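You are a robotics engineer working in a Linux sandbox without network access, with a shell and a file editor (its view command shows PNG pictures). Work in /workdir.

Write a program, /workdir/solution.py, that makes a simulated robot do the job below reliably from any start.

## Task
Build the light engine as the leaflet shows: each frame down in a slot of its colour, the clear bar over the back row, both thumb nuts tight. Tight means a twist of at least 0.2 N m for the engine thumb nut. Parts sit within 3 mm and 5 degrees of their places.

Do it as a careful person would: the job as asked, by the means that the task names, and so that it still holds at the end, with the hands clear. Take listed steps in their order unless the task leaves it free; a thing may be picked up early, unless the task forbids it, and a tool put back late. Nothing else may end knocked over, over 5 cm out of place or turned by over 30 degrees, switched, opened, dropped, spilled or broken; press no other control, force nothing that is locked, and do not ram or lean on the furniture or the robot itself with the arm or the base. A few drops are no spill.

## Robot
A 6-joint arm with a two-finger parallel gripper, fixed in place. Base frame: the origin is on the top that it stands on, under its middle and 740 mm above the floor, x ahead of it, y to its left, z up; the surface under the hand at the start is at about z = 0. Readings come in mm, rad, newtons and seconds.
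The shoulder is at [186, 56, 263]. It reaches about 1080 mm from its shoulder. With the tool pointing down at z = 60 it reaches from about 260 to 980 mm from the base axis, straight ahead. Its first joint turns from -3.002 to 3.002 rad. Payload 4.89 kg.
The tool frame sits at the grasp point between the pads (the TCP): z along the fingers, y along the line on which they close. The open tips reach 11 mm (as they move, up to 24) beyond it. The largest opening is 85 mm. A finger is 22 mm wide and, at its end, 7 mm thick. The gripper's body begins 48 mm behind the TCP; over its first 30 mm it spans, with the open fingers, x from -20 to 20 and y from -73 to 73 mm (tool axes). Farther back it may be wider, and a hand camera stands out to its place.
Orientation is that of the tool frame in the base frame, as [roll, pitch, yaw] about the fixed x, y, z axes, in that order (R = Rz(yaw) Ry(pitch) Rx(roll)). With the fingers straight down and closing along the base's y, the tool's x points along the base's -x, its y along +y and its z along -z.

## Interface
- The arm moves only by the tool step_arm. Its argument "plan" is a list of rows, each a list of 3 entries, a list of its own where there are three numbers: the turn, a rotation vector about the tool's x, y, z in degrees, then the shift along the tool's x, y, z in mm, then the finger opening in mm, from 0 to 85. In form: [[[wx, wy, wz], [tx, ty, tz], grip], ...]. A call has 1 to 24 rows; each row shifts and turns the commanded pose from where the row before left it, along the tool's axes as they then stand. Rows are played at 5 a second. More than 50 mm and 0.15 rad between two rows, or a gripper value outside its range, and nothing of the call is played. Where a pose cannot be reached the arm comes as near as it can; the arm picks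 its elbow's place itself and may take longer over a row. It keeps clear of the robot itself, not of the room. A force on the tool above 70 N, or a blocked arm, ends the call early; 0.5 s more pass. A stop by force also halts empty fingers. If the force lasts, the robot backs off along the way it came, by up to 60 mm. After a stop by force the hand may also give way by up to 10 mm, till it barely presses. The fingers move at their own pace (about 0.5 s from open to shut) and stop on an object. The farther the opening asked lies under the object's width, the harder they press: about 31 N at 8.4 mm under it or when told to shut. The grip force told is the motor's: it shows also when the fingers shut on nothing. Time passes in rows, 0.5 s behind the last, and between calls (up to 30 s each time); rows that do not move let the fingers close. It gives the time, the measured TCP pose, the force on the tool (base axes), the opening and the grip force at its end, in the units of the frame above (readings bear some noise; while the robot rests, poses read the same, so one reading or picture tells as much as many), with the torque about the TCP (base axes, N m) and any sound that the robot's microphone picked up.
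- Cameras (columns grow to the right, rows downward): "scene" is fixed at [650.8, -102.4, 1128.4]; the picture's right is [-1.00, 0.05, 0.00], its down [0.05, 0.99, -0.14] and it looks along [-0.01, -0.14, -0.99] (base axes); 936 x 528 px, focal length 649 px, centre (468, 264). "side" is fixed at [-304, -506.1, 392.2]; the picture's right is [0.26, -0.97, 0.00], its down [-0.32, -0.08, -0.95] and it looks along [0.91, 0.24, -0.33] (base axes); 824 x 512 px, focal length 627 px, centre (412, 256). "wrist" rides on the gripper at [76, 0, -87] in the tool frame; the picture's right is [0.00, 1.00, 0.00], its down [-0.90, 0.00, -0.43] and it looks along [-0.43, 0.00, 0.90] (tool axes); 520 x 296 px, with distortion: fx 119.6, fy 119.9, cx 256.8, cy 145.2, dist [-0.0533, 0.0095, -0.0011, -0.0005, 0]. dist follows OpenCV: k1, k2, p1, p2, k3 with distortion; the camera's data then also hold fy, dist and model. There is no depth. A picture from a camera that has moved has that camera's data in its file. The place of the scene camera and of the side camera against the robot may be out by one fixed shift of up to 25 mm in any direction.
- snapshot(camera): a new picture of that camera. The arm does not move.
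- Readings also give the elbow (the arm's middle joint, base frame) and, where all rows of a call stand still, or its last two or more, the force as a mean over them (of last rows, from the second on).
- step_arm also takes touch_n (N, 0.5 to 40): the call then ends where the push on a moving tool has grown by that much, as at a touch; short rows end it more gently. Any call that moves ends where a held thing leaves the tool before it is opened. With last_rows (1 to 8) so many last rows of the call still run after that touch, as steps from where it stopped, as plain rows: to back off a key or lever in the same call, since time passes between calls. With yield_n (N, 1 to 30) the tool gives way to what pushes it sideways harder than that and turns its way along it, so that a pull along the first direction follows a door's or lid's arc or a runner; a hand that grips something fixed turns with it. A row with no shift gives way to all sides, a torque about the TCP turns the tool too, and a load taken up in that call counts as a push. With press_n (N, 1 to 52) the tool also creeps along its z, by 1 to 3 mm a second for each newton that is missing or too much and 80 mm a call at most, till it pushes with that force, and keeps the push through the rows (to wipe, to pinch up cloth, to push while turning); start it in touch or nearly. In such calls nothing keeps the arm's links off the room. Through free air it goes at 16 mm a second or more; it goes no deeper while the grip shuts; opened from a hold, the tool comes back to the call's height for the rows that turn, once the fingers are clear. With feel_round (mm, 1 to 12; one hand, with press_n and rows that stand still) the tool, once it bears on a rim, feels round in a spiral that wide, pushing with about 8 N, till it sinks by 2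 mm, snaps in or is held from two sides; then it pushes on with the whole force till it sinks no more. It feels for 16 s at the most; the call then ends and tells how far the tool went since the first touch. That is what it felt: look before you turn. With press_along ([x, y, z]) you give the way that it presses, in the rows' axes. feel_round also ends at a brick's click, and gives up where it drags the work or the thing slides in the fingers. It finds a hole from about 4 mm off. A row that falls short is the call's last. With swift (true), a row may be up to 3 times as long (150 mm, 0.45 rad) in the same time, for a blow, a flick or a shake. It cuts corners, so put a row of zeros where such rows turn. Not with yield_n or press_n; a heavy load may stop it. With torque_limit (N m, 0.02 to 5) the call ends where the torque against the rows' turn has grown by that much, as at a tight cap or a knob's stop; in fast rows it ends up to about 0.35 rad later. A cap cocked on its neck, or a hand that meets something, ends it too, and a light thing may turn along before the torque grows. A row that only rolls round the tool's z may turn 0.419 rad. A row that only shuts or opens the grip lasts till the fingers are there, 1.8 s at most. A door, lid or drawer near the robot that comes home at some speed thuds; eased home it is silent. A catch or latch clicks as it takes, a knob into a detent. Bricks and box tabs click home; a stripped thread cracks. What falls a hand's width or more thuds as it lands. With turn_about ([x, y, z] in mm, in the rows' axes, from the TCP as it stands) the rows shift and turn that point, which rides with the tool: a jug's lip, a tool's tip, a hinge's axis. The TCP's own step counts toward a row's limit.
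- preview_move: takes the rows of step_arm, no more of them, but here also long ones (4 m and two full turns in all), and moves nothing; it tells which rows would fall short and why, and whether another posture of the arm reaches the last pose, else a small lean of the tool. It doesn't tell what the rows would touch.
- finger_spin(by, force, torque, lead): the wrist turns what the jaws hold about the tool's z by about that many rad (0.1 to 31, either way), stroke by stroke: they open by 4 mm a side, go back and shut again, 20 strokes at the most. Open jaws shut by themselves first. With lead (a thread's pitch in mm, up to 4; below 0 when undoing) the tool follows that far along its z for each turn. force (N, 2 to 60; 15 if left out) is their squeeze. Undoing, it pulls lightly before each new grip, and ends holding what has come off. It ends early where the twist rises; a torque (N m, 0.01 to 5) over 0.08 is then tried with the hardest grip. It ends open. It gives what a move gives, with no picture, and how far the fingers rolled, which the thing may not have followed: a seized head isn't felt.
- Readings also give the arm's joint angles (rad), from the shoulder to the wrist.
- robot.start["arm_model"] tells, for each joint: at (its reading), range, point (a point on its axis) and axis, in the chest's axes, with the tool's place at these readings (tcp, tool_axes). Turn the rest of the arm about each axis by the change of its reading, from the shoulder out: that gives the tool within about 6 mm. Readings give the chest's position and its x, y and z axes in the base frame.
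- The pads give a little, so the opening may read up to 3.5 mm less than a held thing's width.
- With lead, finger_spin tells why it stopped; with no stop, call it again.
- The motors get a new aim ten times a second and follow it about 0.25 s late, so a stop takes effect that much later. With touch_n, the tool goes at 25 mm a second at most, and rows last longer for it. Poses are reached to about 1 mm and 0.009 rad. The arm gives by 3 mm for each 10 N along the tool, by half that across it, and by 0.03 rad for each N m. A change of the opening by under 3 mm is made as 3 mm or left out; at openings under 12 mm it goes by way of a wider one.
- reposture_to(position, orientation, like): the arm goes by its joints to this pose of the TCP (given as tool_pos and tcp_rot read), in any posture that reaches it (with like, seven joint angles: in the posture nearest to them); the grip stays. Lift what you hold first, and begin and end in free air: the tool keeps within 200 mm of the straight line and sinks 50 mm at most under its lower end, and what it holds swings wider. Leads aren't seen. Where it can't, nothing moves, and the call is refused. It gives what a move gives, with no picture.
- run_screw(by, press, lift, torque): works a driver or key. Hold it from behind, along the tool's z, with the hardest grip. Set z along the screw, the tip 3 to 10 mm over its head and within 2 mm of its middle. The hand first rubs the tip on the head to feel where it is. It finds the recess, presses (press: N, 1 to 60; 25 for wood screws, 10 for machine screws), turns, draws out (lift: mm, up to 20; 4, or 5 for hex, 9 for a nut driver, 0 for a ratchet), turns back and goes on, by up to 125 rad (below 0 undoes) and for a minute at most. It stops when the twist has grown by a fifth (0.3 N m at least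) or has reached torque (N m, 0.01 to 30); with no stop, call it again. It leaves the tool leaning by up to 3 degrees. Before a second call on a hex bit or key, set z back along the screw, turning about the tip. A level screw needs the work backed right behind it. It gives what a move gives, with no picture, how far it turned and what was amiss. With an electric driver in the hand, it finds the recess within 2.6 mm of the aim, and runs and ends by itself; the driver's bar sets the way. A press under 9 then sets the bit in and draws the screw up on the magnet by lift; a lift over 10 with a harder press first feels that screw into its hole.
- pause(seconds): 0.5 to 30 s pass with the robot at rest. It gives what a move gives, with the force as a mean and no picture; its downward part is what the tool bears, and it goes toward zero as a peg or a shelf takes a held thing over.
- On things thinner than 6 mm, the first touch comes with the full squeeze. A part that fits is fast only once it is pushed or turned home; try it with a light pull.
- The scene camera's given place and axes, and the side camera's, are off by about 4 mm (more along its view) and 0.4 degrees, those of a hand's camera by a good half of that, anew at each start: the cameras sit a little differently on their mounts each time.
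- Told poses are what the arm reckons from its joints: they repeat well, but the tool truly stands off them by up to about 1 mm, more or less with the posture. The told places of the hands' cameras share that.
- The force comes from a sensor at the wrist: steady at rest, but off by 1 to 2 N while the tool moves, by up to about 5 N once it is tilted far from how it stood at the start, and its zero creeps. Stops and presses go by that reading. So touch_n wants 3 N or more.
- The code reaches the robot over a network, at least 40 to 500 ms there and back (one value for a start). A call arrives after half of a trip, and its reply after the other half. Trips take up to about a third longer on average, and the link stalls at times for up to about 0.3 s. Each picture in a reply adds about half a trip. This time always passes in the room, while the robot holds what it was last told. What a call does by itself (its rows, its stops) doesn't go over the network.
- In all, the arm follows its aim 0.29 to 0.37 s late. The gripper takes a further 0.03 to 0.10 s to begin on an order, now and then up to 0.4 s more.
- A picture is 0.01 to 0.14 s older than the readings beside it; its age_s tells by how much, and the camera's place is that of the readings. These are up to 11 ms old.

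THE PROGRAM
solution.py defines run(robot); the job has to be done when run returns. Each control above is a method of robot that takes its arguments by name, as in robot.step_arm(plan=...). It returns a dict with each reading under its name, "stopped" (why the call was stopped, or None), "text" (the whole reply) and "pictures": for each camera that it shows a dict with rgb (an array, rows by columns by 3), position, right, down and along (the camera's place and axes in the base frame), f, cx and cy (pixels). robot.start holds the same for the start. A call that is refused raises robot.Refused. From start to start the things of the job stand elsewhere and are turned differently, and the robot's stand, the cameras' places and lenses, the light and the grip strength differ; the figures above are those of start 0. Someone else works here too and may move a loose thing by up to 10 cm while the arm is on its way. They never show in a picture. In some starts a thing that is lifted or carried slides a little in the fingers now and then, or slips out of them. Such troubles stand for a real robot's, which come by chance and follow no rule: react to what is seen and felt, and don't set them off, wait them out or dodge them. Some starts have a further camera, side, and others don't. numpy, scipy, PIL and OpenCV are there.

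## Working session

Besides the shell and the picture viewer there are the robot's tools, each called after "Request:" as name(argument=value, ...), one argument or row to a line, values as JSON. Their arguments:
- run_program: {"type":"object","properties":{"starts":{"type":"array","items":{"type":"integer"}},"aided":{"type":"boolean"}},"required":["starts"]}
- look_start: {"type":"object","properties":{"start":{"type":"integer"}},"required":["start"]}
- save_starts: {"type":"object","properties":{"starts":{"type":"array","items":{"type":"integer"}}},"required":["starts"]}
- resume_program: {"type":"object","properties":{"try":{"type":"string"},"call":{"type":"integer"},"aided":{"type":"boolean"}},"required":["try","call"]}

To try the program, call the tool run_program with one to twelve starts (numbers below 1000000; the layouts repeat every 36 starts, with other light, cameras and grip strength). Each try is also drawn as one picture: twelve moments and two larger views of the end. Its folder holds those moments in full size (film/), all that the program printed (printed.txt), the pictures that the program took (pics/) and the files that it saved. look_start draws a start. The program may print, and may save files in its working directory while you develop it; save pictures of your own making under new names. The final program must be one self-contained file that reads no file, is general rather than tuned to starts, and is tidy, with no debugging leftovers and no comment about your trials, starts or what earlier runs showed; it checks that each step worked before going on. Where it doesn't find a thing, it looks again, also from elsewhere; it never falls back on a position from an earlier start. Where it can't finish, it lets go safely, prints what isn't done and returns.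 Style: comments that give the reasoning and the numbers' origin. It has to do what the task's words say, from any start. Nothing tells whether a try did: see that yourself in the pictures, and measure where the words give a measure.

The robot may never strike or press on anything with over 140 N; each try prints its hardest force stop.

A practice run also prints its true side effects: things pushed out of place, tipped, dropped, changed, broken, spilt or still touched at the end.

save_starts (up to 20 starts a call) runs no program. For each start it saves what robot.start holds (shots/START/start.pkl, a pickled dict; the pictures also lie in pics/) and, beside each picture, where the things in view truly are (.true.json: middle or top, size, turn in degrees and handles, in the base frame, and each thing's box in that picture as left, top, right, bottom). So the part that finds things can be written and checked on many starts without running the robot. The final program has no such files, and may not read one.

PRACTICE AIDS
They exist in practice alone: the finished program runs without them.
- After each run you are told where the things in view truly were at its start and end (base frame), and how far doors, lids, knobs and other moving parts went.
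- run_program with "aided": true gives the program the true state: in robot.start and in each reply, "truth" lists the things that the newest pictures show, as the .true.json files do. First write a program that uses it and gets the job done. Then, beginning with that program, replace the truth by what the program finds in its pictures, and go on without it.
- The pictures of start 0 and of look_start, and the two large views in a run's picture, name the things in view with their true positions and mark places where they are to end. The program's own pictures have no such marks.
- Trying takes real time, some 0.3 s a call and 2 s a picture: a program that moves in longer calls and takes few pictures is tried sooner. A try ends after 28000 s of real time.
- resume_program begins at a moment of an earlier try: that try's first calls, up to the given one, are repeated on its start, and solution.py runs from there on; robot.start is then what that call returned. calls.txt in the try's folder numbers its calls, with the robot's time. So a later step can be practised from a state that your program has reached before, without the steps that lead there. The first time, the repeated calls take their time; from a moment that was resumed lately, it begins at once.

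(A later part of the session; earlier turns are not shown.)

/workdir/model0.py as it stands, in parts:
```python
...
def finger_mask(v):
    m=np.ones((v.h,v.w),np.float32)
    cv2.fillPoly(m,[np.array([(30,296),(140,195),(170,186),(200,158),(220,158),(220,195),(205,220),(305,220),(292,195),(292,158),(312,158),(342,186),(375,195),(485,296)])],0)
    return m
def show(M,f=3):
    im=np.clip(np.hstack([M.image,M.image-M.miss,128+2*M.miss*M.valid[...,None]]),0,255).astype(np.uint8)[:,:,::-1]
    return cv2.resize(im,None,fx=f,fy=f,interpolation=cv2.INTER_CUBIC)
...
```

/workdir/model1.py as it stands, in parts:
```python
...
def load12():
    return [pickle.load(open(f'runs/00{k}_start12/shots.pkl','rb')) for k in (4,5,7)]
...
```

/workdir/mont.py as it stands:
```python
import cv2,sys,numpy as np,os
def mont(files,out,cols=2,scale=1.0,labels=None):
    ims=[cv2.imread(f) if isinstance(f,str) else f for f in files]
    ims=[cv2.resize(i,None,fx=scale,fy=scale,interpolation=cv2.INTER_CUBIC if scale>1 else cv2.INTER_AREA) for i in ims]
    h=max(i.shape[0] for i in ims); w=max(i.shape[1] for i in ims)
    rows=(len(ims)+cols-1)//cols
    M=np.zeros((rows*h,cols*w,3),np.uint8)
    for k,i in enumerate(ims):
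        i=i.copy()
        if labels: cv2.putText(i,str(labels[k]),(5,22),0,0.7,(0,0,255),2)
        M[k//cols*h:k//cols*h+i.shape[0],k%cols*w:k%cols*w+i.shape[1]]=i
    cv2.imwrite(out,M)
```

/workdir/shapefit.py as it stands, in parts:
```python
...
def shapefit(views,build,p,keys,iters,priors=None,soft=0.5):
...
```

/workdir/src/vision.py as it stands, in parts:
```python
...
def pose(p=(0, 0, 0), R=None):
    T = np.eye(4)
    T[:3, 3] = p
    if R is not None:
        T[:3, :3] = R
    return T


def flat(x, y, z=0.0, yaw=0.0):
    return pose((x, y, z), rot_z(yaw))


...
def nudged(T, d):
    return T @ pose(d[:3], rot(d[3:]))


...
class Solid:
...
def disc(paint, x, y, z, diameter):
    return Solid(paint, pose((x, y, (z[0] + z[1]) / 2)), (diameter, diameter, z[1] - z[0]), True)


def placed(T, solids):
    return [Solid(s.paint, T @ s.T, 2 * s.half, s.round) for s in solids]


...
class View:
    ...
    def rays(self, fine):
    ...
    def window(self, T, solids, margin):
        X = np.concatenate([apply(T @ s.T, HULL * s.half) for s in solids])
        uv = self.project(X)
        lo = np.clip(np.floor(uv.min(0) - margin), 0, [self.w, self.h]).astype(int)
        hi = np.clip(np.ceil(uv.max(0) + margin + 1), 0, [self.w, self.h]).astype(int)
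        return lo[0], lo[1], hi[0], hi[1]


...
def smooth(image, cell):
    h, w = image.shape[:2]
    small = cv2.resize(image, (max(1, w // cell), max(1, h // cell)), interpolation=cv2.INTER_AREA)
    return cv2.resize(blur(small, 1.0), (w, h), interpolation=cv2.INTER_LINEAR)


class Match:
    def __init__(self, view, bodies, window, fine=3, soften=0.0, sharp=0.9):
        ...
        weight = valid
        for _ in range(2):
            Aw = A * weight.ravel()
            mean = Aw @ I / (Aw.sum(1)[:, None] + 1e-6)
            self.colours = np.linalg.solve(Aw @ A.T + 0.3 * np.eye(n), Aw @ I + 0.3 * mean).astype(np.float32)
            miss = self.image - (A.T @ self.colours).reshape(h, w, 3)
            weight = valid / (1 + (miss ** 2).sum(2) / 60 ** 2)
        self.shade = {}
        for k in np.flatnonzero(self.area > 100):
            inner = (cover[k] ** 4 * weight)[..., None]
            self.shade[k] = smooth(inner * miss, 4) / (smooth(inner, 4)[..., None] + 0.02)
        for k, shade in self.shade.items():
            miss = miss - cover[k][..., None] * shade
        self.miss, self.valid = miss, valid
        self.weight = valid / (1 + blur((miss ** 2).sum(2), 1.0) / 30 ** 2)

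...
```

```bash
cd /workdir; tail -n +40 runs/006_start12/solution.py; cut -c1-190 runs/006_start12/printed.txt | head -90
```

```text
    def snap(s,cam='wrist',tag=''):
        t=time.time()
        r=s.r.snapshot(camera=cam)
        P=dict(r['pictures'][cam]); P['tag']=tag; P['cam']=cam; P['tool_pos']=s.last['tool_pos']; P['tcp_rot']=s.last['tcp_rot'];P['width']=s.last['width']
        s.shots.append(P)
        print('snap',cam,tag,round(time.time()-t,1),[k for k in r if k!='pictures'] if len(s.shots)==1 else '')
        return P
    def save(s): pickle.dump(s.shots,open('shots.pkl','wb'))
def run(robot):
    a=A(robot)
    a.go([456,-400,300]); a.go([500,-450,120],down(270))
    log=[]
    def st(w,t,tag,n=1,**k):
        r=robot.step_arm(plan=[[list(np.array(w)/n),list(np.array(t)/n),85]]*n,**k); a.last=r
        log.append((tag,w,t,r['tool_pos'],r['tcp_rot'],r['joint angles'],r['ft_force']))
    for ax in range(3):
        for sg in (1,-1):
            for i in range(12):
                t=[0,0,0];t[ax]=0.25*sg; st([0,0,0],t,'t%d'%ax)
    for sg in (1,-1):
        for i in range(10): st([0,0,0.15*sg],[0,0,0],'rz')
    for i in range(6):
        st([0,0,0],[0,0,20],'dn');st([0,0,0],[0,0,-20],'up')
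    for i in range(15): st([0,0,0],[0,0,2],'dn2')
    for i in range(5): st([0,0,0],[0,0,5],'dn5',touch_n=10)
    pickle.dump(log,open('log.pkl','wb'))
    print(robot.preview_move(plan=[[[0,0,170],[0,0,0],85]]))
    print(robot.preview_move(plan=[[[0,0,0],[0,-600,0],85]]))
    print(robot.preview_move(plan=[[[0,0,0],[-300,300,0],85]]))
    print(robot.pause(seconds=0.5))
step 10 {} t 2.9 p [456.2, -400.0, 299.6] rot [3.138, 0.0, -3.14] F [0.5, 1.0, 0.1] T [-0.17, 0.07, 0.0] w 85.3 0.0 stop None [] 1.9
step 12 {} t 6.5 p [501.0, -450.6, 119.3] rot [3.14, -0.005, -1.567] F [0.0, 0.7, 0.5] T [-0.1, 0.0, 0.01] w 85.3 0.0 stop None [] 2.0
{'stopped': None, 'text': 'every row is in reach', 'every row is in reach': '', 'pictures': {}}
{'stopped': None, 'text': 'would fall short: row 1 (row 1: joint 3 at its end (1 is at the shoulder); short by 231.0 mm and 0.0 rad; no clear posture reaches the last pose from here)', 'woul
{'stopped': None, 'text': "would fall short: row 1 (row 1: the arm would meet the robot's body; short by 69.0 mm and 0.0 rad; no clear posture reaches the last pose from here)", 'would fall 
{'stopped': None, 'text': 'time: 170.0\ntool_pos: [500.9, -450.6, 64.5]\ntcp_rot: [3.142, -0.005, -1.569]\nft_force: [0.1, 0.6, 0.5]\nmean force: [0.16, 0.73, 0.59]\ntorque: [-0.11, 0.01, 0.
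```

```bash
cd /workdir; python3 - <<'E'
import pickle,numpy as np
np.set_printoptions(suppress=True,linewidth=200)
L=pickle.load(open('runs/006_start12/log.pkl','rb'))
for i,l in enumerate(L):
    if i<24 or 72<=i<82 or i>=104: print(l[0],l[1],l[2],l[3],np.round(np.degrees(np.delete(l[5],2)),2))
E
```

```text
t0 [0, 0, 0] [0.25, 0, 0] [500.9, -450.5, 119.4] [ -57.81   31.91  100.32  132.41   90.18 -147.88]
t0 [0, 0, 0] [0.25, 0, 0] [500.9, -450.5, 119.4] [ -57.81   31.91  100.32  132.41   90.18 -147.88]
t0 [0, 0, 0] [0.25, 0, 0] [500.8, -451.6, 119.4] [ -57.93   31.91  100.1   132.3    90.18 -147.88]
t0 [0, 0, 0] [0.25, 0, 0] [500.9, -451.5, 119.4] [ -57.93   31.91  100.1   132.3    90.18 -147.88]
t0 [0, 0, 0] [0.25, 0, 0] [500.9, -451.5, 119.4] [ -57.93   31.91  100.1   132.3    90.18 -147.88]
t0 [0, 0, 0] [0.25, 0, 0] [500.9, -451.5, 119.4] [ -57.93   31.91  100.1   132.3    90.18 -147.88]
t0 [0, 0, 0] [0.25, 0, 0] [500.9, -451.5, 119.4] [ -57.93   31.91  100.1   132.3    90.18 -147.88]
t0 [0, 0, 0] [0.25, 0, 0] [501.0, -452.7, 119.4] [ -57.93   32.03   99.98  132.18   90.18 -147.99]
t0 [0, 0, 0] [0.25, 0, 0] [501.0, -452.7, 119.4] [ -57.93   32.03   99.98  132.3    90.18 -147.99]
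t0 [0, 0, 0] [0.25, 0, 0] [501.0, -452.7, 119.4] [ -57.93   32.03   99.98  132.3    90.18 -147.99]
t0 [0, 0, 0] [0.25, 0, 0] [501.0, -452.6, 119.4] [ -57.93   32.03   99.98  132.3    90.18 -147.99]
t0 [0, 0, 0] [0.25, 0, 0] [501.0, -452.6, 119.4] [ -57.93   32.03   99.98  132.3    90.18 -147.99]
t0 [0, 0, 0] [-0.25, 0, 0] [501.0, -452.6, 119.4] [ -57.93   32.03   99.98  132.3    90.18 -147.99]
t0 [0, 0, 0] [-0.25, 0, 0] [501.0, -452.6, 119.4] [ -57.93   32.03   99.98  132.3    90.18 -147.99]
t0 [0, 0, 0] [-0.25, 0, 0] [501.0, -452.6, 119.4] [ -57.93   32.03   99.98  132.3    90.18 -147.99]
t0 [0, 0, 0] [-0.25, 0, 0] [501.0, -452.6, 119.4] [ -57.93   32.03   99.98  132.3    90.18 -147.99]
t0 [0, 0, 0] [-0.25, 0, 0] [501.0, -452.7, 119.4] [ -57.93   32.03   99.98  132.3    90.18 -147.99]
t0 [0, 0, 0] [-0.25, 0, 0] [500.8, -451.5, 119.4] [ -57.93   31.91  100.1   132.3    90.18 -147.88]
t0 [0, 0, 0] [-0.25, 0, 0] [500.8, -451.5, 119.3] [ -57.93   31.91  100.1   132.3    90.18 -147.88]
t0 [0, 0, 0] [-0.25, 0, 0] [500.8, -451.5, 119.4] [ -57.93   31.91  100.1   132.3    90.18 -147.88]
t0 [0, 0, 0] [-0.25, 0, 0] [500.8, -451.6, 119.4] [ -57.93   31.91  100.1   132.3    90.18 -147.88]
t0 [0, 0, 0] [-0.25, 0, 0] [500.8, -451.5, 119.3] [ -57.93   31.91  100.1   132.3    90.18 -147.88]
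t0 [0, 0, 0] [-0.25, 0, 0] [501.0, -450.5, 119.4] [ -57.81   31.91  100.32  132.41   90.18 -147.88]
t0 [0, 0, 0] [-0.25, 0, 0] [500.9, -450.5, 119.3] [ -57.81   31.91  100.32  132.41   90.18 -147.88]
rz [0, 0, 0.15] [0, 0, 0] [500.8, -450.6, 119.0] [ -57.81   31.91  100.32  132.41   90.18 -147.88]
rz [0, 0, 0.15] [0, 0, 0] [500.7, -450.3, 119.9] [ -57.81   31.8   100.32  132.3    90.18 -147.42]
rz [0, 0, 0.15] [0, 0, 0] [500.7, -450.3, 119.9] [ -57.81   31.8   100.21  132.3    90.18 -147.42]
rz [0, 0, 0.15] [0, 0, 0] [500.7, -450.3, 119.9] [ -57.81   31.8   100.32  132.3    90.18 -147.42]
rz [0, 0, 0.15] [0, 0, 0] [500.7, -450.3, 119.9] [ -57.81   31.8   100.21  132.3    90.18 -147.42]
rz [0, 0, 0.15] [0, 0, 0] [500.7, -450.3, 119.9] [ -57.81   31.8   100.21  132.3    90.18 -146.91]
rz [0, 0, 0.15] [0, 0, 0] [500.7, -450.3, 119.9] [ -57.81   31.8   100.32  132.3    90.18 -146.91]
rz [0, 0, 0.15] [0, 0, 0] [500.7, -450.3, 119.9] [ -57.81   31.8   100.21  132.3    90.18 -146.91]
rz [0, 0, 0.15] [0, 0, 0] [500.7, -450.3, 119.8] [ -57.81   31.8   100.32  132.3    90.18 -146.39]
rz [0, 0, 0.15] [0, 0, 0] [500.7, -450.3, 119.8] [ -57.81   31.8   100.32  132.3    90.18 -146.39]
dn2 [0, 0, 0] [0, 0, 2] [500.9, -450.2, 117.3] [ -57.81   32.03  100.38  132.58   90.18 -147.88]
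dn2 [0, 0, 0] [0, 0, 2] [500.7, -450.4, 115.1] [ -57.81   32.2   100.38  132.93   90.18 -147.88]
dn2 [0, 0, 0] [0, 0, 2] [500.7, -450.3, 113.5] [ -57.81   32.37  100.5   133.1    90.18 -147.88]
dn2 [0, 0, 0] [0, 0, 2] [500.6, -450.4, 111.1] [ -57.81   32.6   100.61  133.38   90.18 -147.88]
dn2 [0, 0, 0] [0, 0, 2] [500.8, -450.3, 109.5] [ -57.81   32.77  100.61  133.73   90.18 -147.88]
dn2 [0, 0, 0] [0, 0, 2] [500.6, -450.3, 107.7] [ -57.81   32.89  100.73  133.9    90.18 -147.88]
dn2 [0, 0, 0] [0, 0, 2] [500.9, -450.4, 105.5] [ -57.81   33.12  100.73  134.07   90.18 -147.88]
dn2 [0, 0, 0] [0, 0, 2] [500.6, -450.4, 103.4] [ -57.81   33.29  100.78  134.42   90.18 -147.88]
dn2 [0, 0, 0] [0, 0, 2] [500.7, -450.6, 101.4] [ -57.81   33.52  100.9   134.59   90.18 -147.88]
dn2 [0, 0, 0] [0, 0, 2] [500.7, -450.4, 99.4] [ -57.81   33.8   100.9   134.87   90.18 -147.88]
dn2 [0, 0, 0] [0, 0, 2] [500.7, -450.7, 97.2] [ -57.81   33.98  101.01  135.1    90.18 -147.88]
dn2 [0, 0, 0] [0, 0, 2] [500.7, -450.5, 95.6] [ -57.81   34.09  101.01  135.39   90.18 -147.88]
dn2 [0, 0, 0] [0, 0, 2] [500.8, -450.6, 93.5] [ -57.81   34.32  101.13  135.62   90.18 -147.88]
dn2 [0, 0, 0] [0, 0, 2] [500.7, -450.6, 91.3] [ -57.81   34.49  101.13  135.91   90.18 -147.88]
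dn2 [0, 0, 0] [0, 0, 2] [500.9, -450.4, 89.4] [ -57.81   34.72  101.13  136.08   90.18 -147.88]
dn5 [0, 0, 0] [0, 0, 5] [500.8, -450.7, 84.5] [ -57.81   35.18  101.3   136.71   90.18 -147.88]
dn5 [0, 0, 0] [0, 0, 5] [500.7, -450.6, 79.6] [ -57.81   35.7   101.41  137.28   90.18 -147.88]
dn5 [0, 0, 0] [0, 0, 5] [500.9, -450.3, 74.6] [ -57.81   36.21  101.53  137.91   90.18 -147.88]
dn5 [0, 0, 0] [0, 0, 5] [500.9, -450.6, 69.2] [ -57.81   36.73  101.53  138.48   90.18 -147.88]
dn5 [0, 0, 0] [0, 0, 5] [500.9, -450.7, 64.4] [ -57.81   37.18  101.59  139.11   90.18 -147.88]
```

```bash
cd /workdir; python3 - <<'E'
from model1 import *
from mont import mont
a,b,c=load12()
def crop(P,x0,y0,w,h,f): return cv2.resize(np.clip(255*(P['rgb'][y0:y0+h,x0:x0+w,::-1]/255.)**0.6,0,255).astype(np.uint8),None,fx=f,fy=f,interpolation=cv2.INTER_CUBIC)
ims=[crop(b[9],200,80,120,120,5),crop(b[10],230,0,120,120,5),crop(c[12],220,60,120,120,5),crop(c[11],290,50,120,120,5),crop(b[11],200,80,120,120,5),crop(c[8],190,70,120,120,5),crop(b[17],200,70,120,120,5),crop(c[14],200,60,120,120,5),crop(b[16],200,80,120,120,5)]
mont(ims,'v/a.png',3,1)
E
```

```text
(no output)
```

View /workdir/v/a.png

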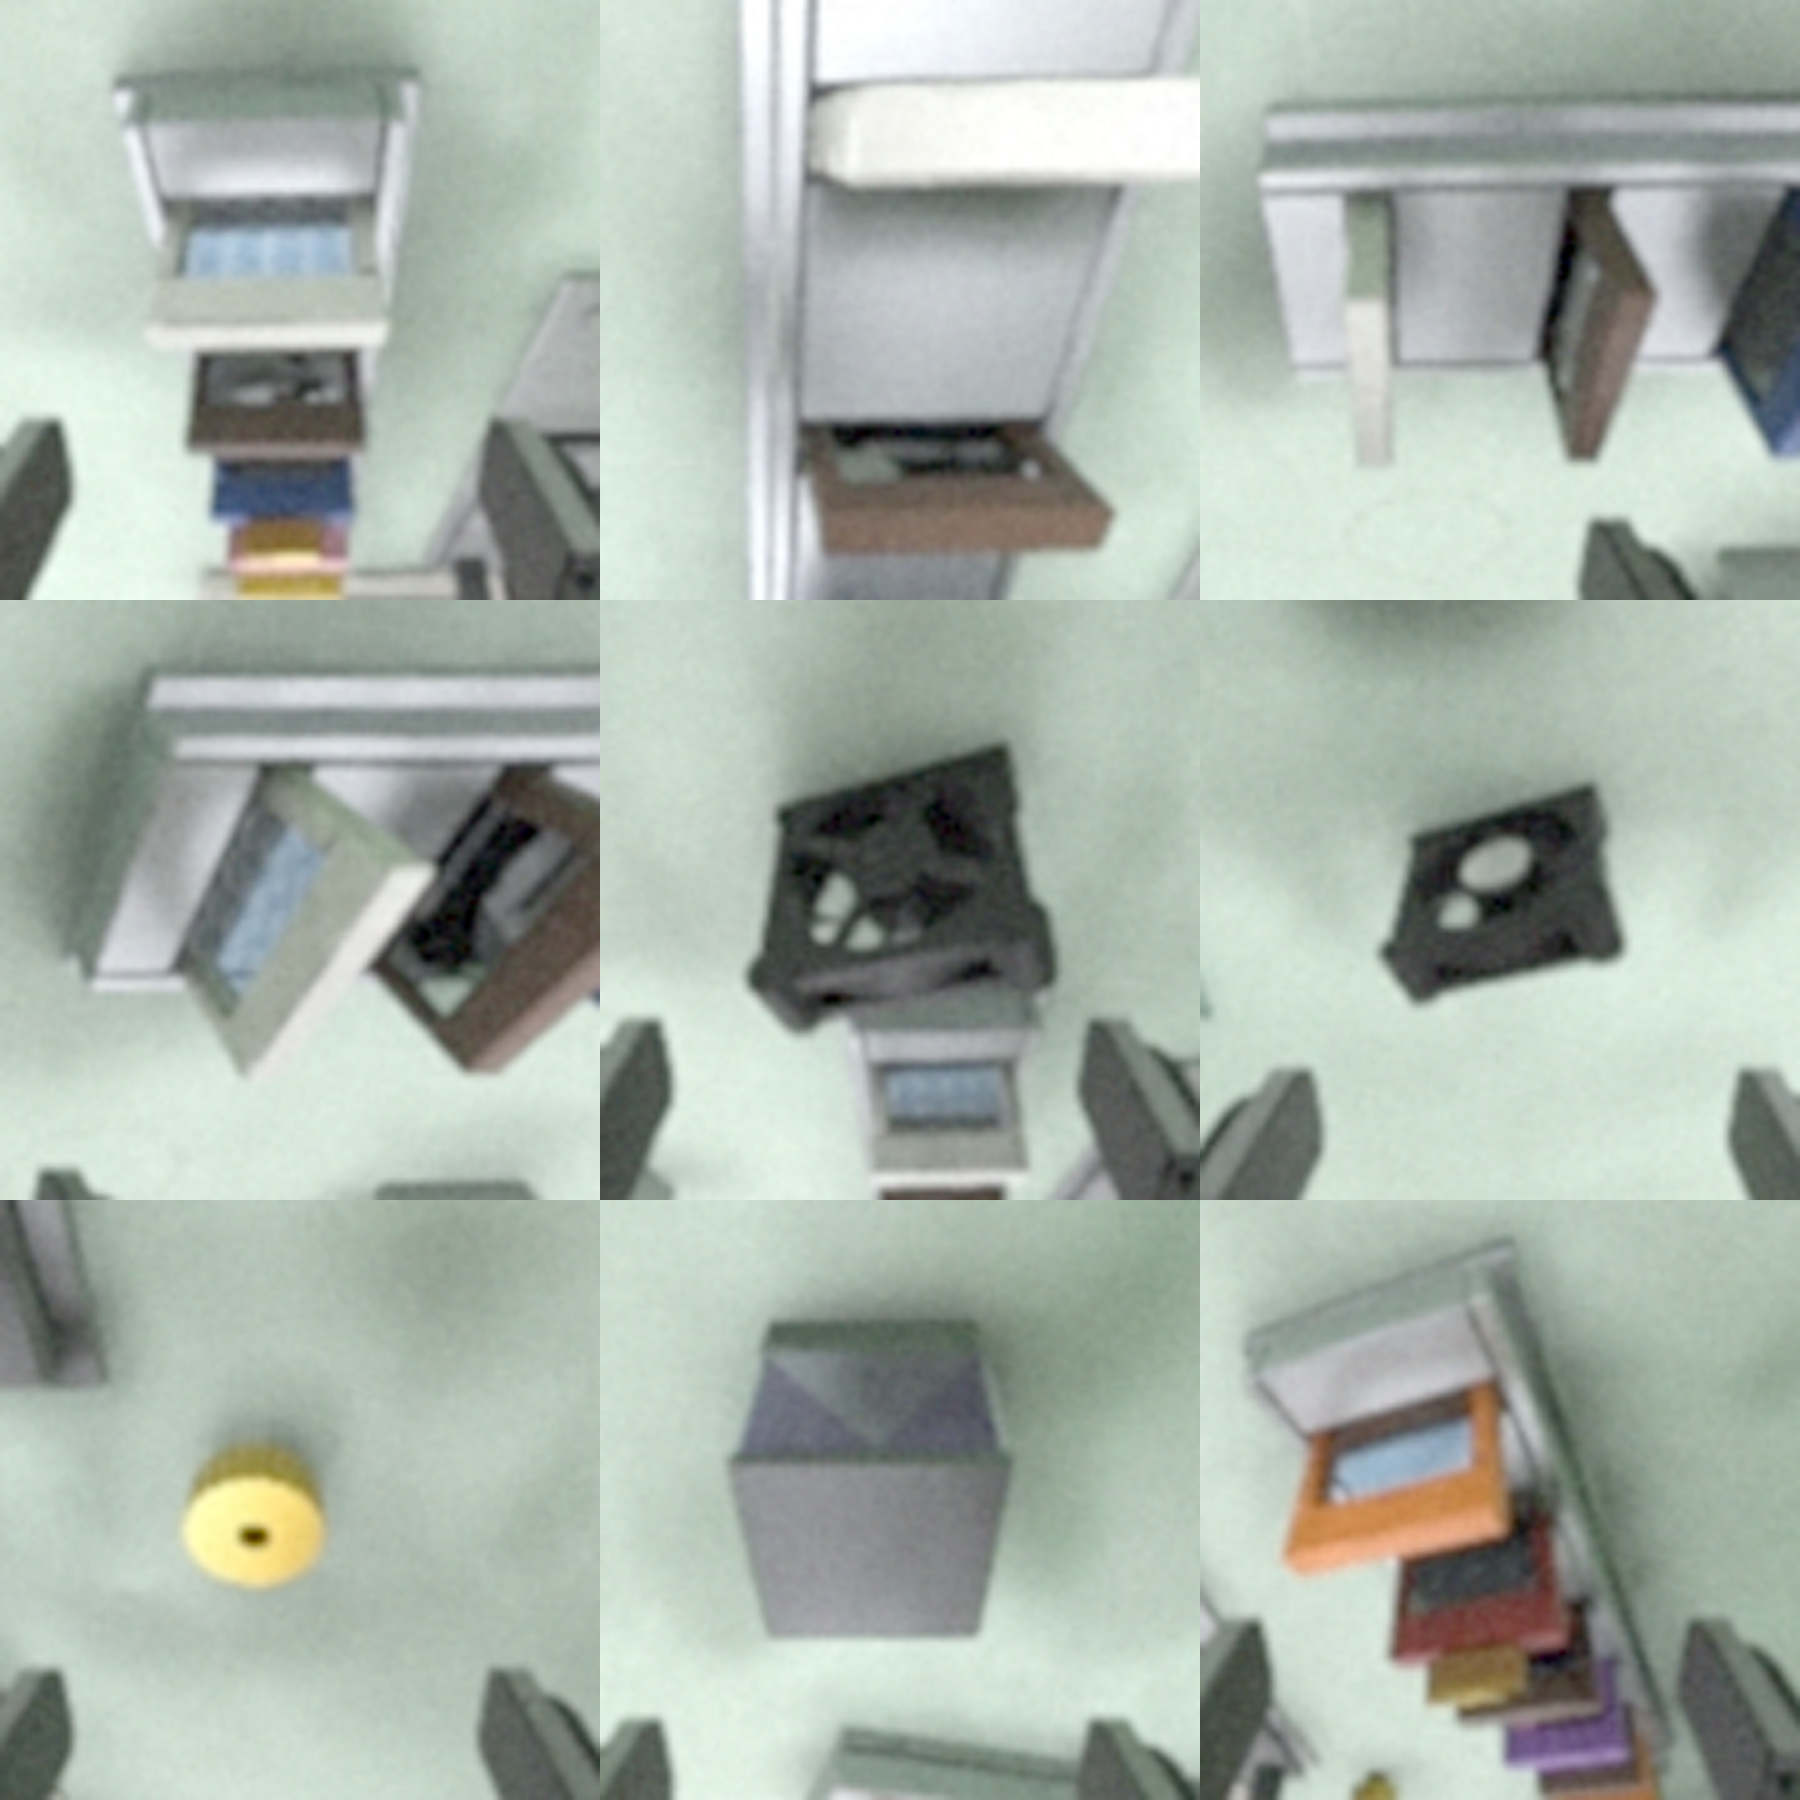

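```bash
cd /workdir; cat > model2.py <<'E'
from model1 import *
from mont import mont
HE,ENG12=pickle.load(open('cal12.pkl','rb'))
def wv(P,x=HE):
    v=View(P); v.T=nudged(v.T,x); v.valid=finger_mask(v); return v
def G(p): return type('o',(),p)
def frame2(g,c,tab=False):
    S=[box(c,(-18,18),(-3,3),(g.wt,40)),box(c,(-18,18),(-3,3),(0,g.wb)),box(c,(-18,-g.wx),(-3,3),(g.wb,g.wt)),box(c,(g.wx,18),(-3,3),(g.wb,g.wt)),box('pane'+c+'.',(-g.wx,g.wx),(-g.wy,g.wy),(g.wb,g.wt))]
    if tab: S.append(box('tab'+c,(-g.tabx,g.tabx),(-g.taby,g.taby),(40,50)))
    return S
def rack2(p):
    g=G(p)
    S=[box('base',(-g.bx,g.bx),(-g.by,g.by),(0,g.bz))]+[box('wall',(s*g.wi,s*g.wo),(-g.by,g.by),(g.bz,g.wz)) for s in (-1,1)]
    e=[-g.by]+[y+s*g.gap for y in range(-108,109,36) for s in (-1,1)]+[g.by]
    S+=[box('block',(-g.wi,g.wi),(e[2*i],e[2*i+1]),(g.bz,g.kz)) for i in range(8)]
    for i in range(7): S+=placed(flat(0,-108+36*i,6),frame2(g,'f%d'%i,i==2))
    return placed(flat(g.x,g.y,g.z,g.a),S)
def prism2(p):
    g=G(p)
    return placed(flat(g.x,g.y,g.z,g.a),[box('base',(-15,15),(-15,15),(0,g.b)),box('glass',(-g.w,g.w),(-g.w,g.w),(g.b,g.c)),box('cap',(-15,15),(-15,15),(g.c,34))])
LY=pose((0,0,24),rot([-np.pi/2,0,0]))  # disc axis z -> +y
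def lens2(p):
    g=G(p)
    S=[box('flange',(-26,26),(g.f0,g.f1),(0,48))]+placed(LY,[disc('barrel.',0,0,(g.y1,g.f0),g.d0),disc('barrel.',0,0,(g.y2,g.y1),g.d1),disc('barrel.',0,0,(g.y3,g.y2),g.d2),disc('barrel.',0,0,(-31,g.y3),g.d3)])
    return placed(flat(g.x,g.y,g.z,g.a),S)
def fan2(p):
    g=G(p)
    S=[box('fan.',(-g.w+g.r,g.w-g.r),(-g.t,g.t),(0,g.h-g.r))]+[box('fan.',(s*(g.w-g.lug),s*g.w),(-g.tl,g.tl),z) for s in (-1,1) for z in ((0,g.lug),(g.h-g.lug,g.h))]
    S+=placed(pose((0,0,g.h/2),rot([-np.pi/2,0,0])),[disc('hub',0,0,(0,g.t+.1),g.hub)])
    return placed(flat(g.x,g.y,g.z,g.a),S)
def bar2(p):
    g=G(p)
    S=[box('bar',(-g.l,g.l),(-g.w,g.w),(0,g.t)),box('handle',(-g.hl,g.hl),(-g.hw,g.hw),(g.t,g.h))]+[disc('hole.',s*g.hx,0,(0,g.t+.05),g.hd) for s in (-1,1)]
    return placed(flat(g.x,g.y,g.z,g.a),S)
def fitshape(Ps,build,p,keys,it=10,name='a',soft=(2,0.5),wins=None):
    views=[dict(v=wv(P),T=np.eye(4),sharp=0.9,damp=[1e4]*3+[1e10]*3,win=wins and wins[i]) for i,P in enumerate(Ps)]
    import io,contextlib
    with contextlib.redirect_stdout(io.StringIO()):
        shapefit(views,build,p,[k for k in keys if k in 'xya'],6,soft=soft[0])
        shapefit(views,build,p,keys,it,soft=soft[1])
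    print(name,p)
    out=[]
    for w in views:
        S=build(p);out.append(show(Match(w['v'],[(np.eye(4),S)],w['win'] or w['v'].window(np.eye(4),S,6)),3))
    return out
E
cat > t9.py <<'E'
from model2 import *
a,b,c=load12()
o=[]
o+=fitshape([c[14],c[15],c[16]],prism2,dict(x=146.,y=-485.,z=0.,a=37.,b=5.,w=14.5,c=31.),['x','y','z','a','b','w','c'],name='prism')
o+=fitshape([b[12],c[9],c[10]],lens2,dict(x=902.,y=-254.,z=0.,a=91.,f0=26.,f1=31.,y1=10.,y2=-5.,y3=-20.,d0=29.,d1=34.,d2=40.,d3=37.),'x y z a f0 y1 y2 y3 d0 d1 d2 d3'.split(),name='lens')
o+=fitshape([b[11],c[8],c[11],c[12]],fan2,dict(x=765.,y=-470.,z=0.,a=-20.,w=20.,r=1.,t=5.,h=40.,lug=7.,tl=6.,hub=15.),'x y a w r t h lug tl hub'.split(),name='fan')
mont(o,'v/a.png',2)
E
time python3 t9.py
```

```text
prism {'x': 145.39, 'y': -484.62, 'z': 0.41, 'a': 36.49, 'b': 1.13, 'w': 14.3, 'c': 33.46}
lens {'x': 901.28, 'y': -253.62, 'z': 0.71, 'a': 90.55, 'f0': 24.67, 'f1': 31.0, 'y1': 7.4, 'y2': -7.11, 'y3': -20.37, 'd0': 31.7, 'd1': 36.46, 'd2': 40.87, 'd3': 38.97}
fan {'x': 760.59, 'y': -470.47, 'z': 0.0, 'a': 3.58, 'w': 19.52, 'r': 0.19, 't': 7.08, 'h': 41.28, 'lug': 9.0, 'tl': 8.31, 'hub': 8.11}
real	0m38.816s
user	0m57.417s
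sys	0m10.969s
```

View /workdir/v/a.png

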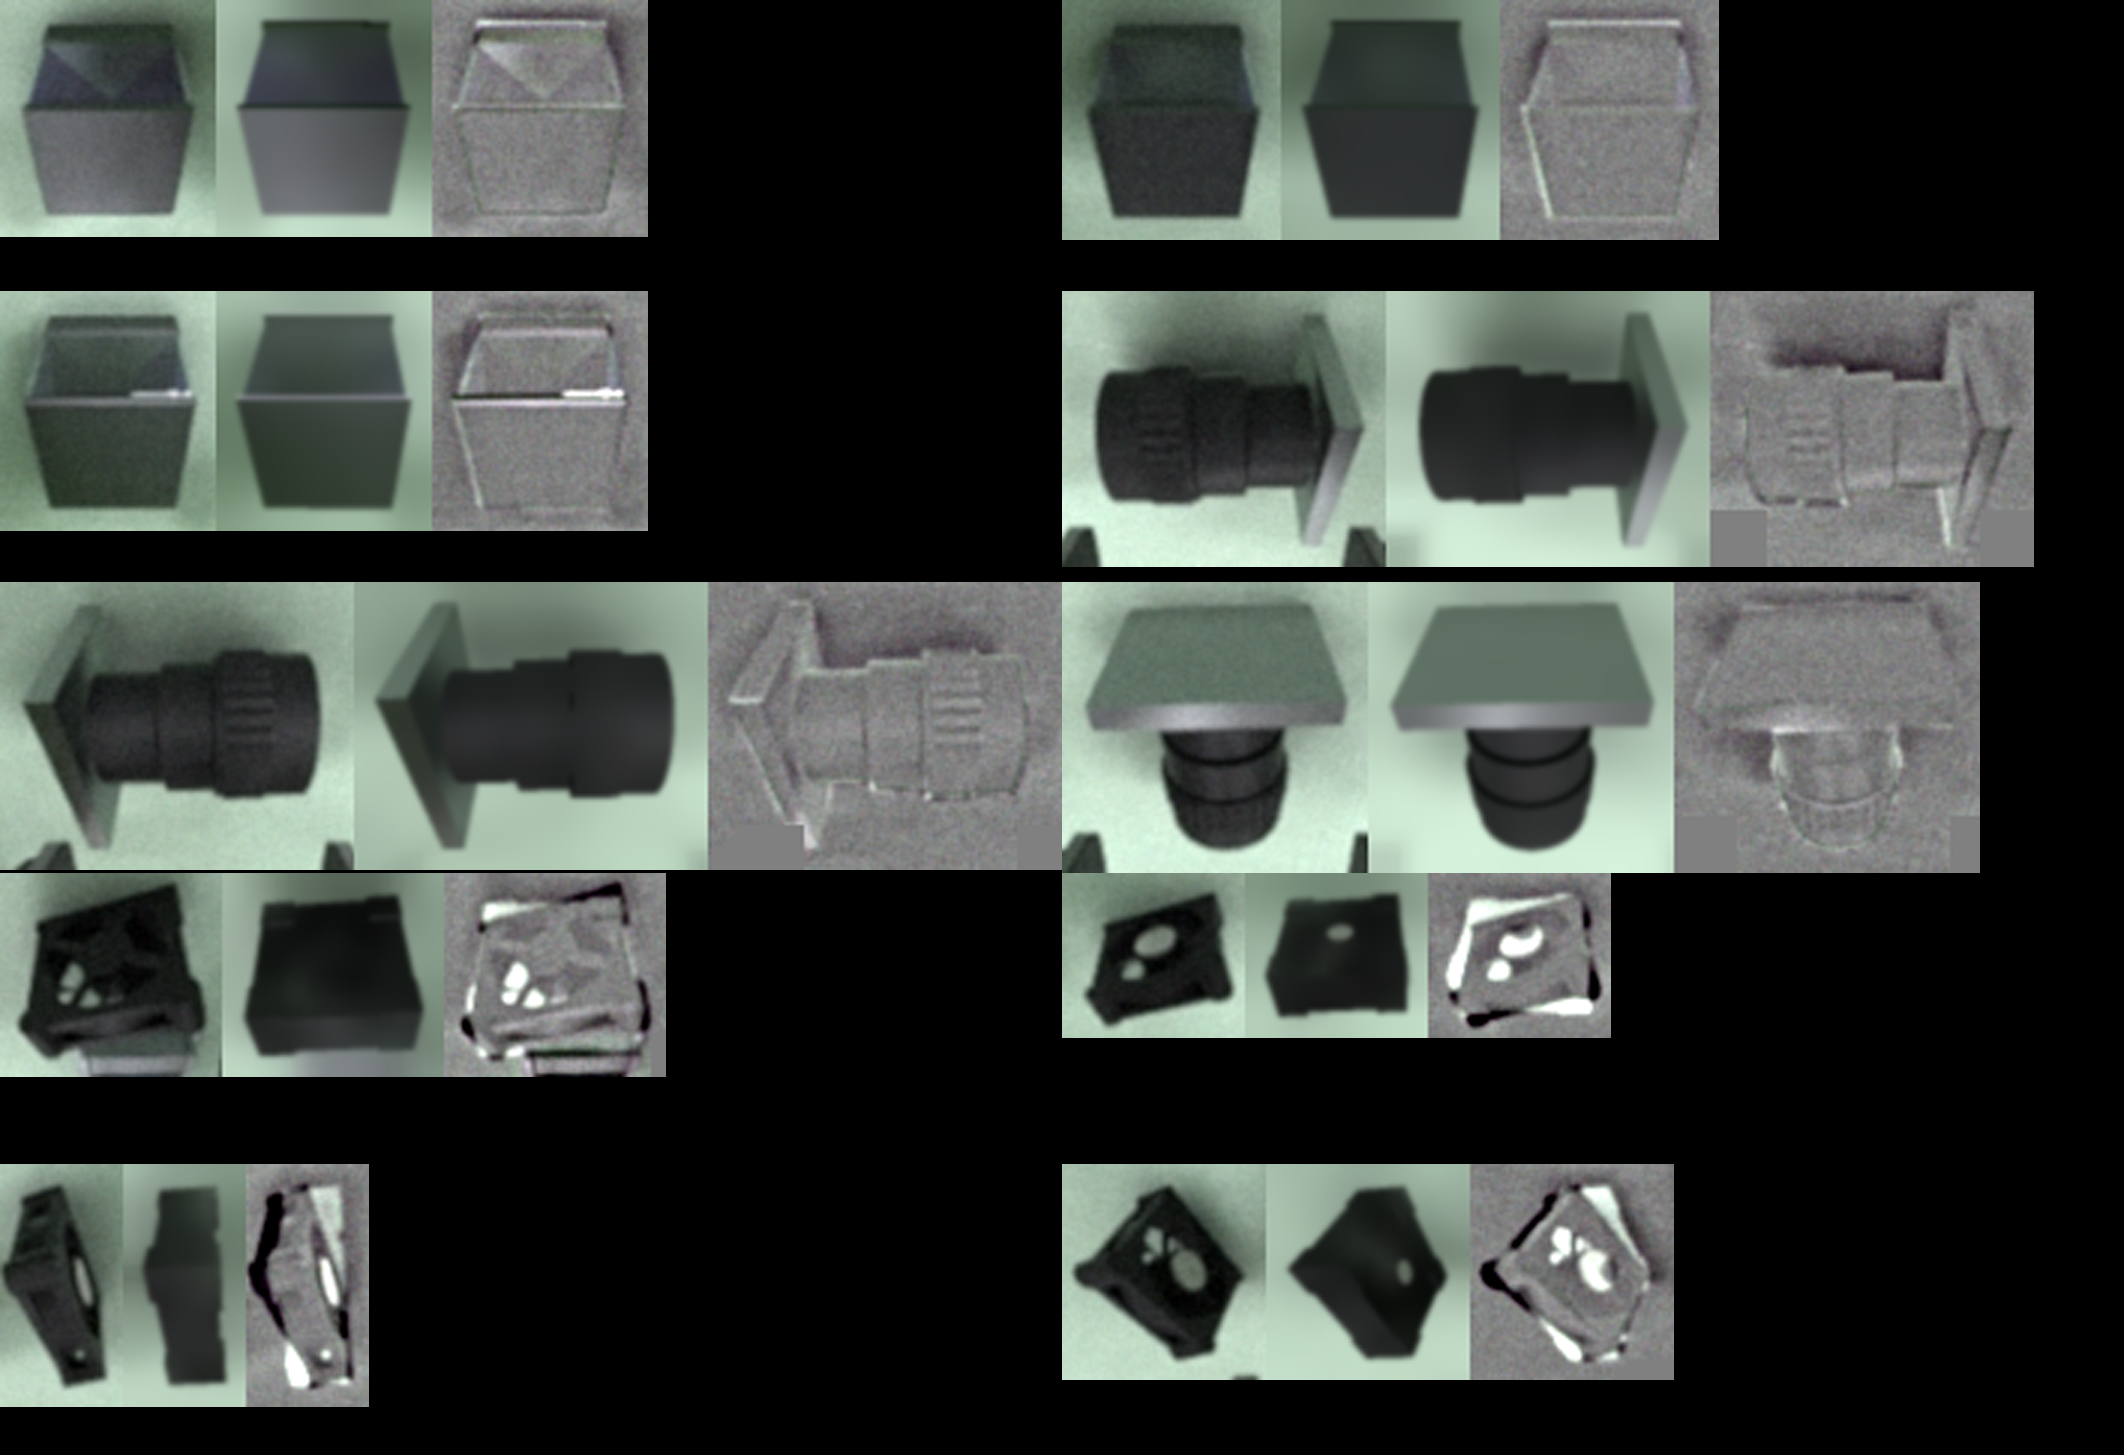

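```bash
cd /workdir; cat >> model2.py <<'E'
def nut2(p):
    g=G(p)
    return placed(flat(g.x,g.y,0),[disc('nut',0,0,(g.b,g.h),g.d),disc('hole',0,0,(1,g.h+.05),g.hd),disc('nut',0,0,(0,g.b),g.d2)])
E
cat > t9.py <<'E'
from model2 import *
a,b,c=load12()
o=[]
o+=fitshape([b[11],c[8],c[11],c[12]],fan2,dict(x=760.,y=-470.,z=0.,a=20.,w=20.,r=1.,t=5.,h=40.,lug=7.,tl=6.,hub=15.),'x y a w r t h lug tl hub'.split(),name='fan')
o+=fitshape([b[11],b[13],b[14],c[13],c[8]],bar2,dict(x=500.,y=-490.,z=0.,a=-3.,l=175.,w=18.,t=3.,hl=35.,hw=6.,h=19.,hx=164.,hd=8.),'x y a l w t hl hw h hx hd'.split(),name='bar',soft=(4,.5),it=14)
mont(o,'v/a.png',1,0.7)
o=fitshape([b[9],b[10],c[12],c[11],c[8]],rack2,dict(x=746.8,y=-294.,z=0.,a=1.,bx=26.,by=126.,bz=6.,wi=19.,wo=22.,wz=20.,kz=18.,gap=4.,wt=30.,wb=5.,wx=14.,wy=1.,tabx=10.,taby=0.5),'x y z a bx by bz wi wo wz kz gap wt wx wy tabx taby'.split(),name='rack',soft=(1,.5))
mont(o,'v/b.png',1,0.5)
E
time python3 t9.py
```

```text
fan {'x': 760.88, 'y': -472.23, 'z': 0.0, 'a': 17.84, 'w': 20.42, 'r': 0.74, 't': 5.83, 'h': 41.03, 'lug': 5.52, 'tl': 6.4, 'hub': 14.35}
bar {'x': 494.88, 'y': -497.97, 'z': 0.0, 'a': -4.64, 'l': 176.46, 'w': 19.76, 't': -0.17, 'hl': 37.89, 'hw': 5.68, 'h': 19.87, 'hx': 162.05, 'hd': 1.75}
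rack {'x': 745.87, 'y': -293.79, 'z': 0.36, 'a': 1.36, 'bx': 26.22, 'by': 126.62, 'bz': 5.62, 'wi': 19.77, 'wo': 22.2, 'wz': 18.83, 'kz': 17.9, 'gap': 4.25, 'wt': 31.14, 'wb': 5.0, 'wx': 13.99, 'wy': 2.96, 'tabx': 9.94, 'taby': 0.57}
real	1m22.667s
user	2m9.037s
sys	0m16.883s
```

View /workdir/v/a.png

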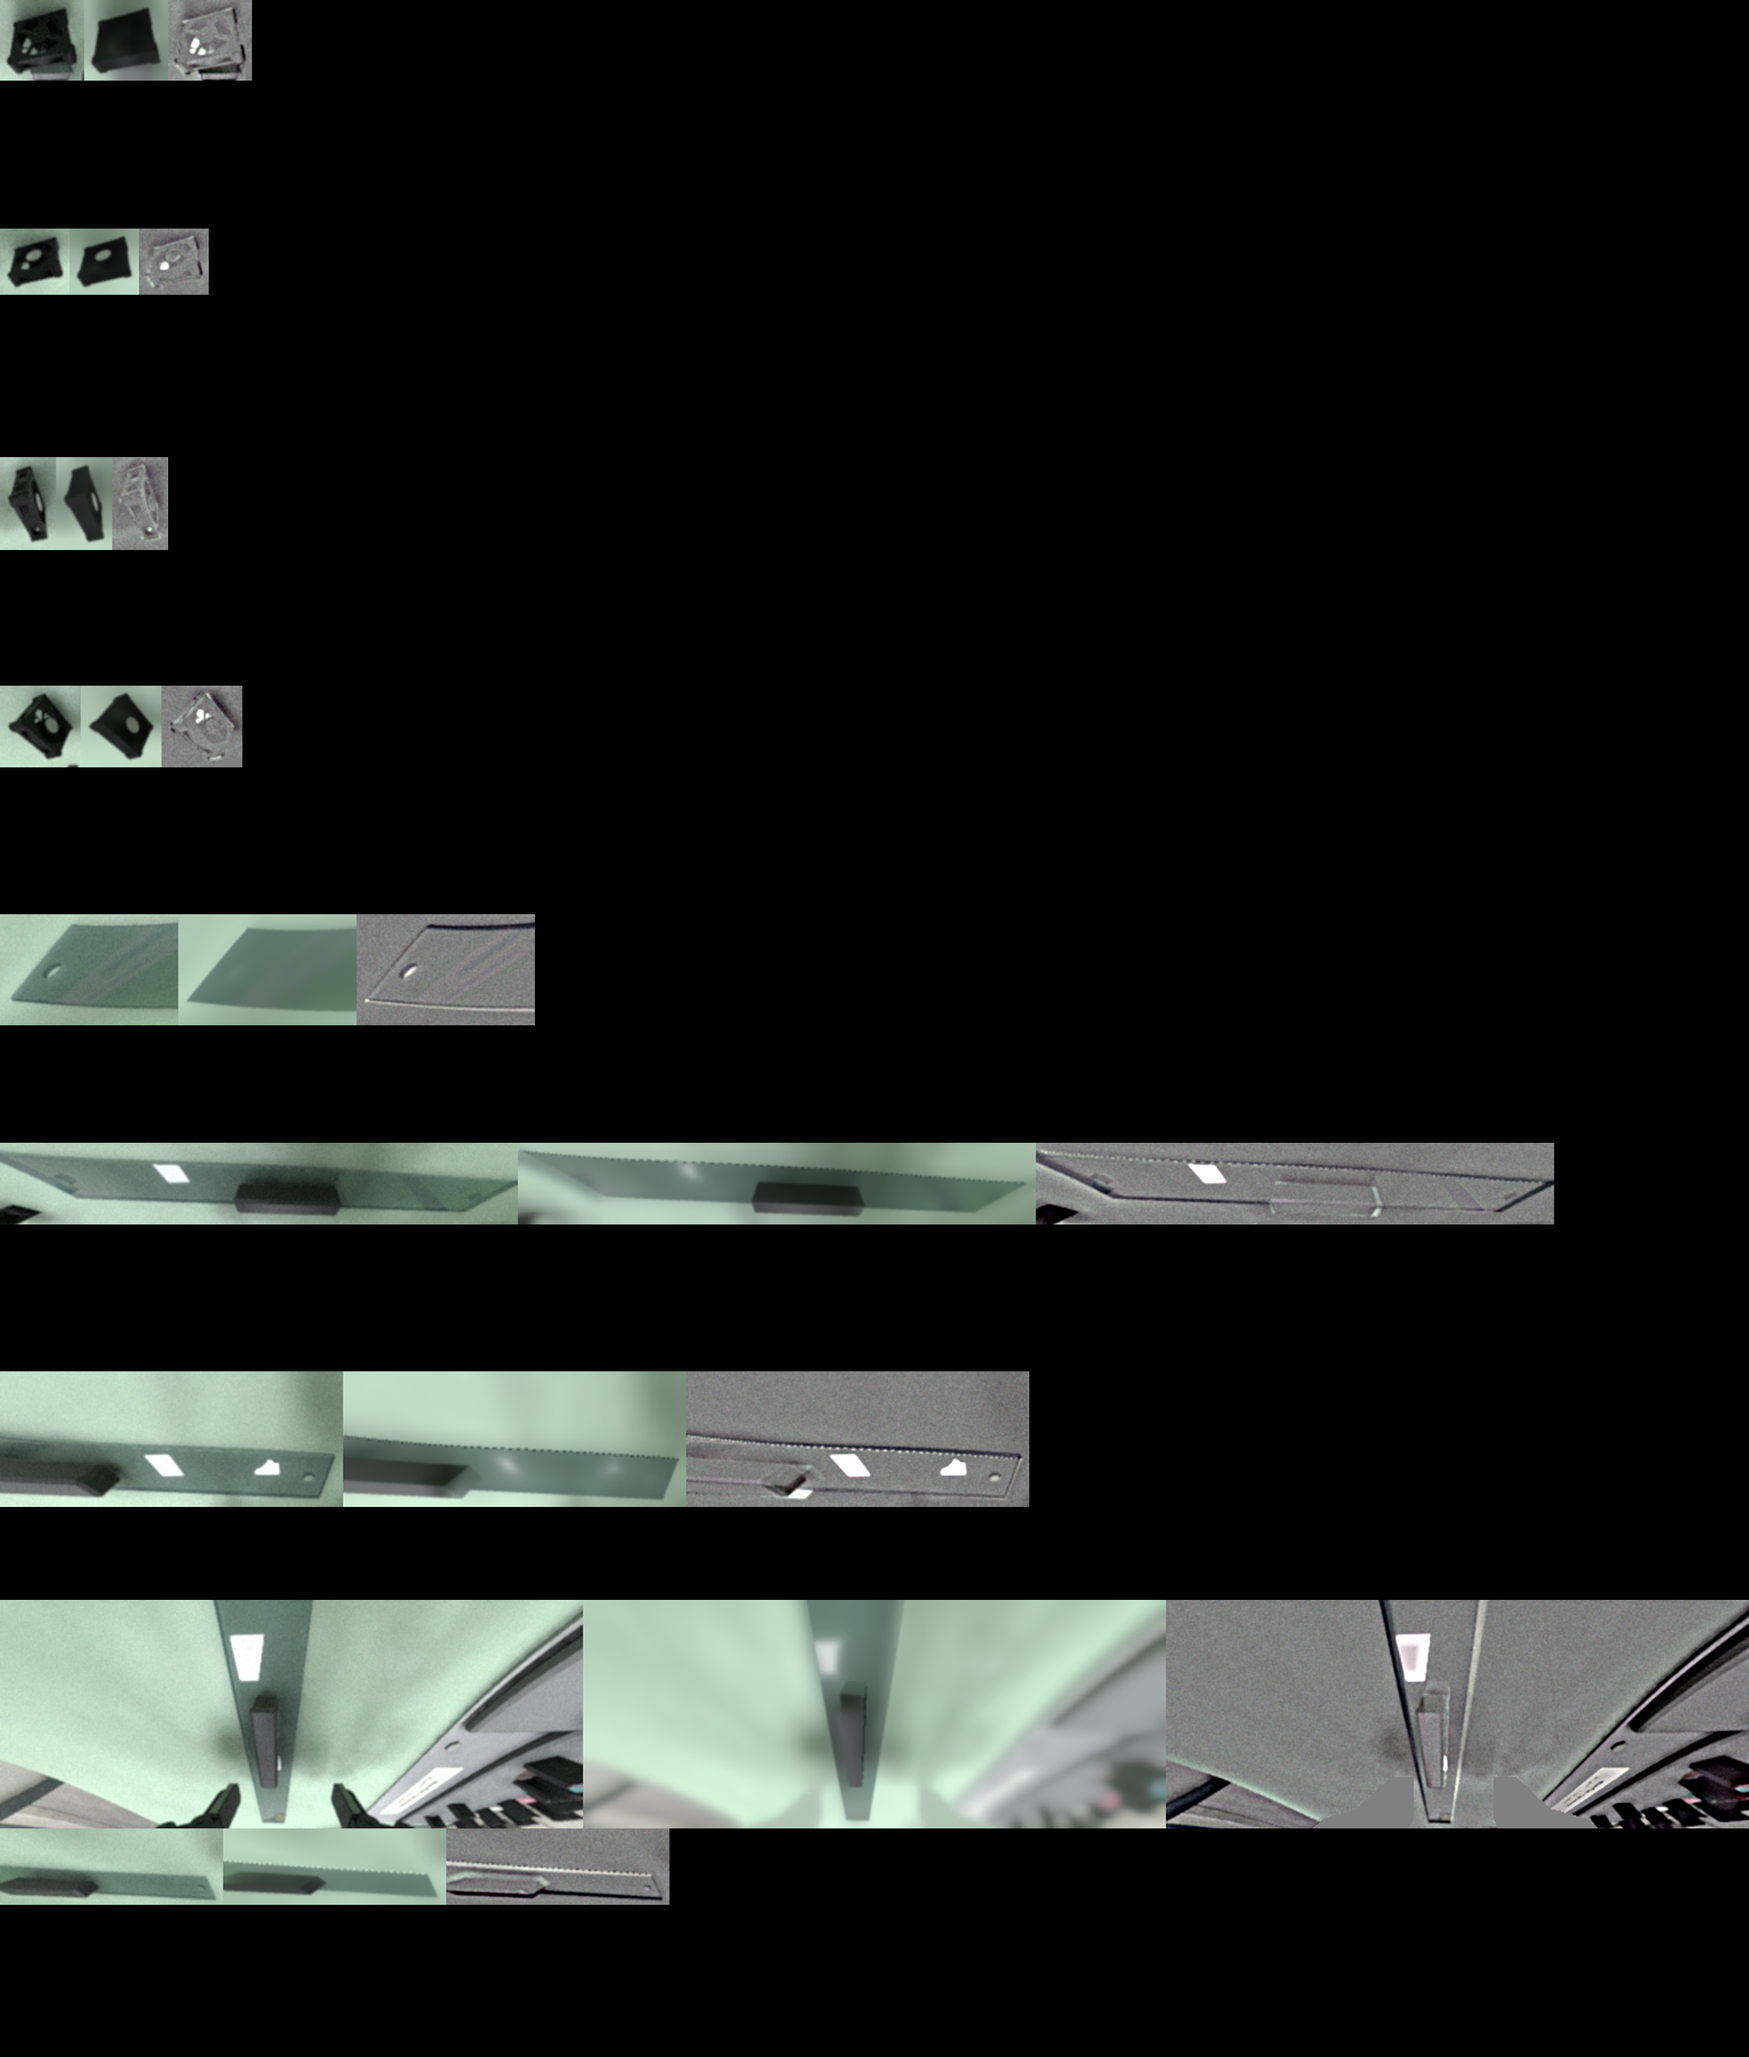

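```bash
cd /workdir; python3 - <<'E'
s=open('src/vision.py').read()
s=s.replace("""        for k in np.flatnonzero(self.area > 100):
            inner = (cover[k] ** 4 * weight)[..., None]
            self.shade[k] = smooth(inner * miss, 4) / (smooth(inner, 4)[..., None] + 0.02)""","""        cell = int(4 + 5 * soften)
        for k in np.flatnonzero(self.area > 6 * cell ** 2):
            inner = (cover[k] ** 4 * weight)[..., None]
            self.shade[k] = smooth(inner * miss, cell) / (smooth(inner, cell)[..., None] + 0.02)""")
open('src/vision.py','w').write(s)
E
cat > t9.py <<'E'
from model2 import *
a,b,c=load12()
def tri(Ps,uvs):
    A=0;B=0
    for P,uv in zip(Ps,uvs):
        v=wv(P);rx,ry=v.rays(1);d=v.T[:3,:3]@[rx[uv[1],uv[0]],ry[uv[1],uv[0]],1];print(v.T[:3,3]+d*(3-v.T[2,3])/d[2])
tri([b[11],b[14],b[14],b[17],b[17]],[(408,72),(276,124),(298,104),(250,137),(360,135)])
def barw(p):
    return [Solid(s.paint+'.' if s.paint=='bar' else s.paint,s.T,2*s.half,s.round) for s in bar2(p)]
o=fitshape([b[11],b[13],b[14],c[13],c[8]],barw,dict(x=494.,y=-498.,z=0.,a=-3.,l=175.,w=18.,t=3.,hl=35.,hw=6.,h=19.,hx=164.,hd=8.),'x y a l w hl hw h hx hd'.split(),name='bar',soft=(2,.0),it=14)
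mont([o[0],o[2]],'v/a.png',1,1)
E
time python3 t9.py
```

```text
[ 660.96798527 -514.04078732    3.        ]
[ 332.22090765 -490.97360501    3.        ]
[ 319.76610979 -507.99760471    3.        ]
[ 295.62150231 -127.51825971    3.        ]
[ 171.65912304 -130.24310819    3.        ]
bar {'x': 496.59, 'y': -501.15, 'z': 0.0, 'a': -4.14, 'l': 177.24, 'w': 19.58, 't': 3.0, 'hl': 34.54, 'hw': 5.49, 'h': 21.82, 'hx': 163.87, 'hd': 5.17}
real	0m54.058s
user	1m21.502s
sys	0m16.475s
```

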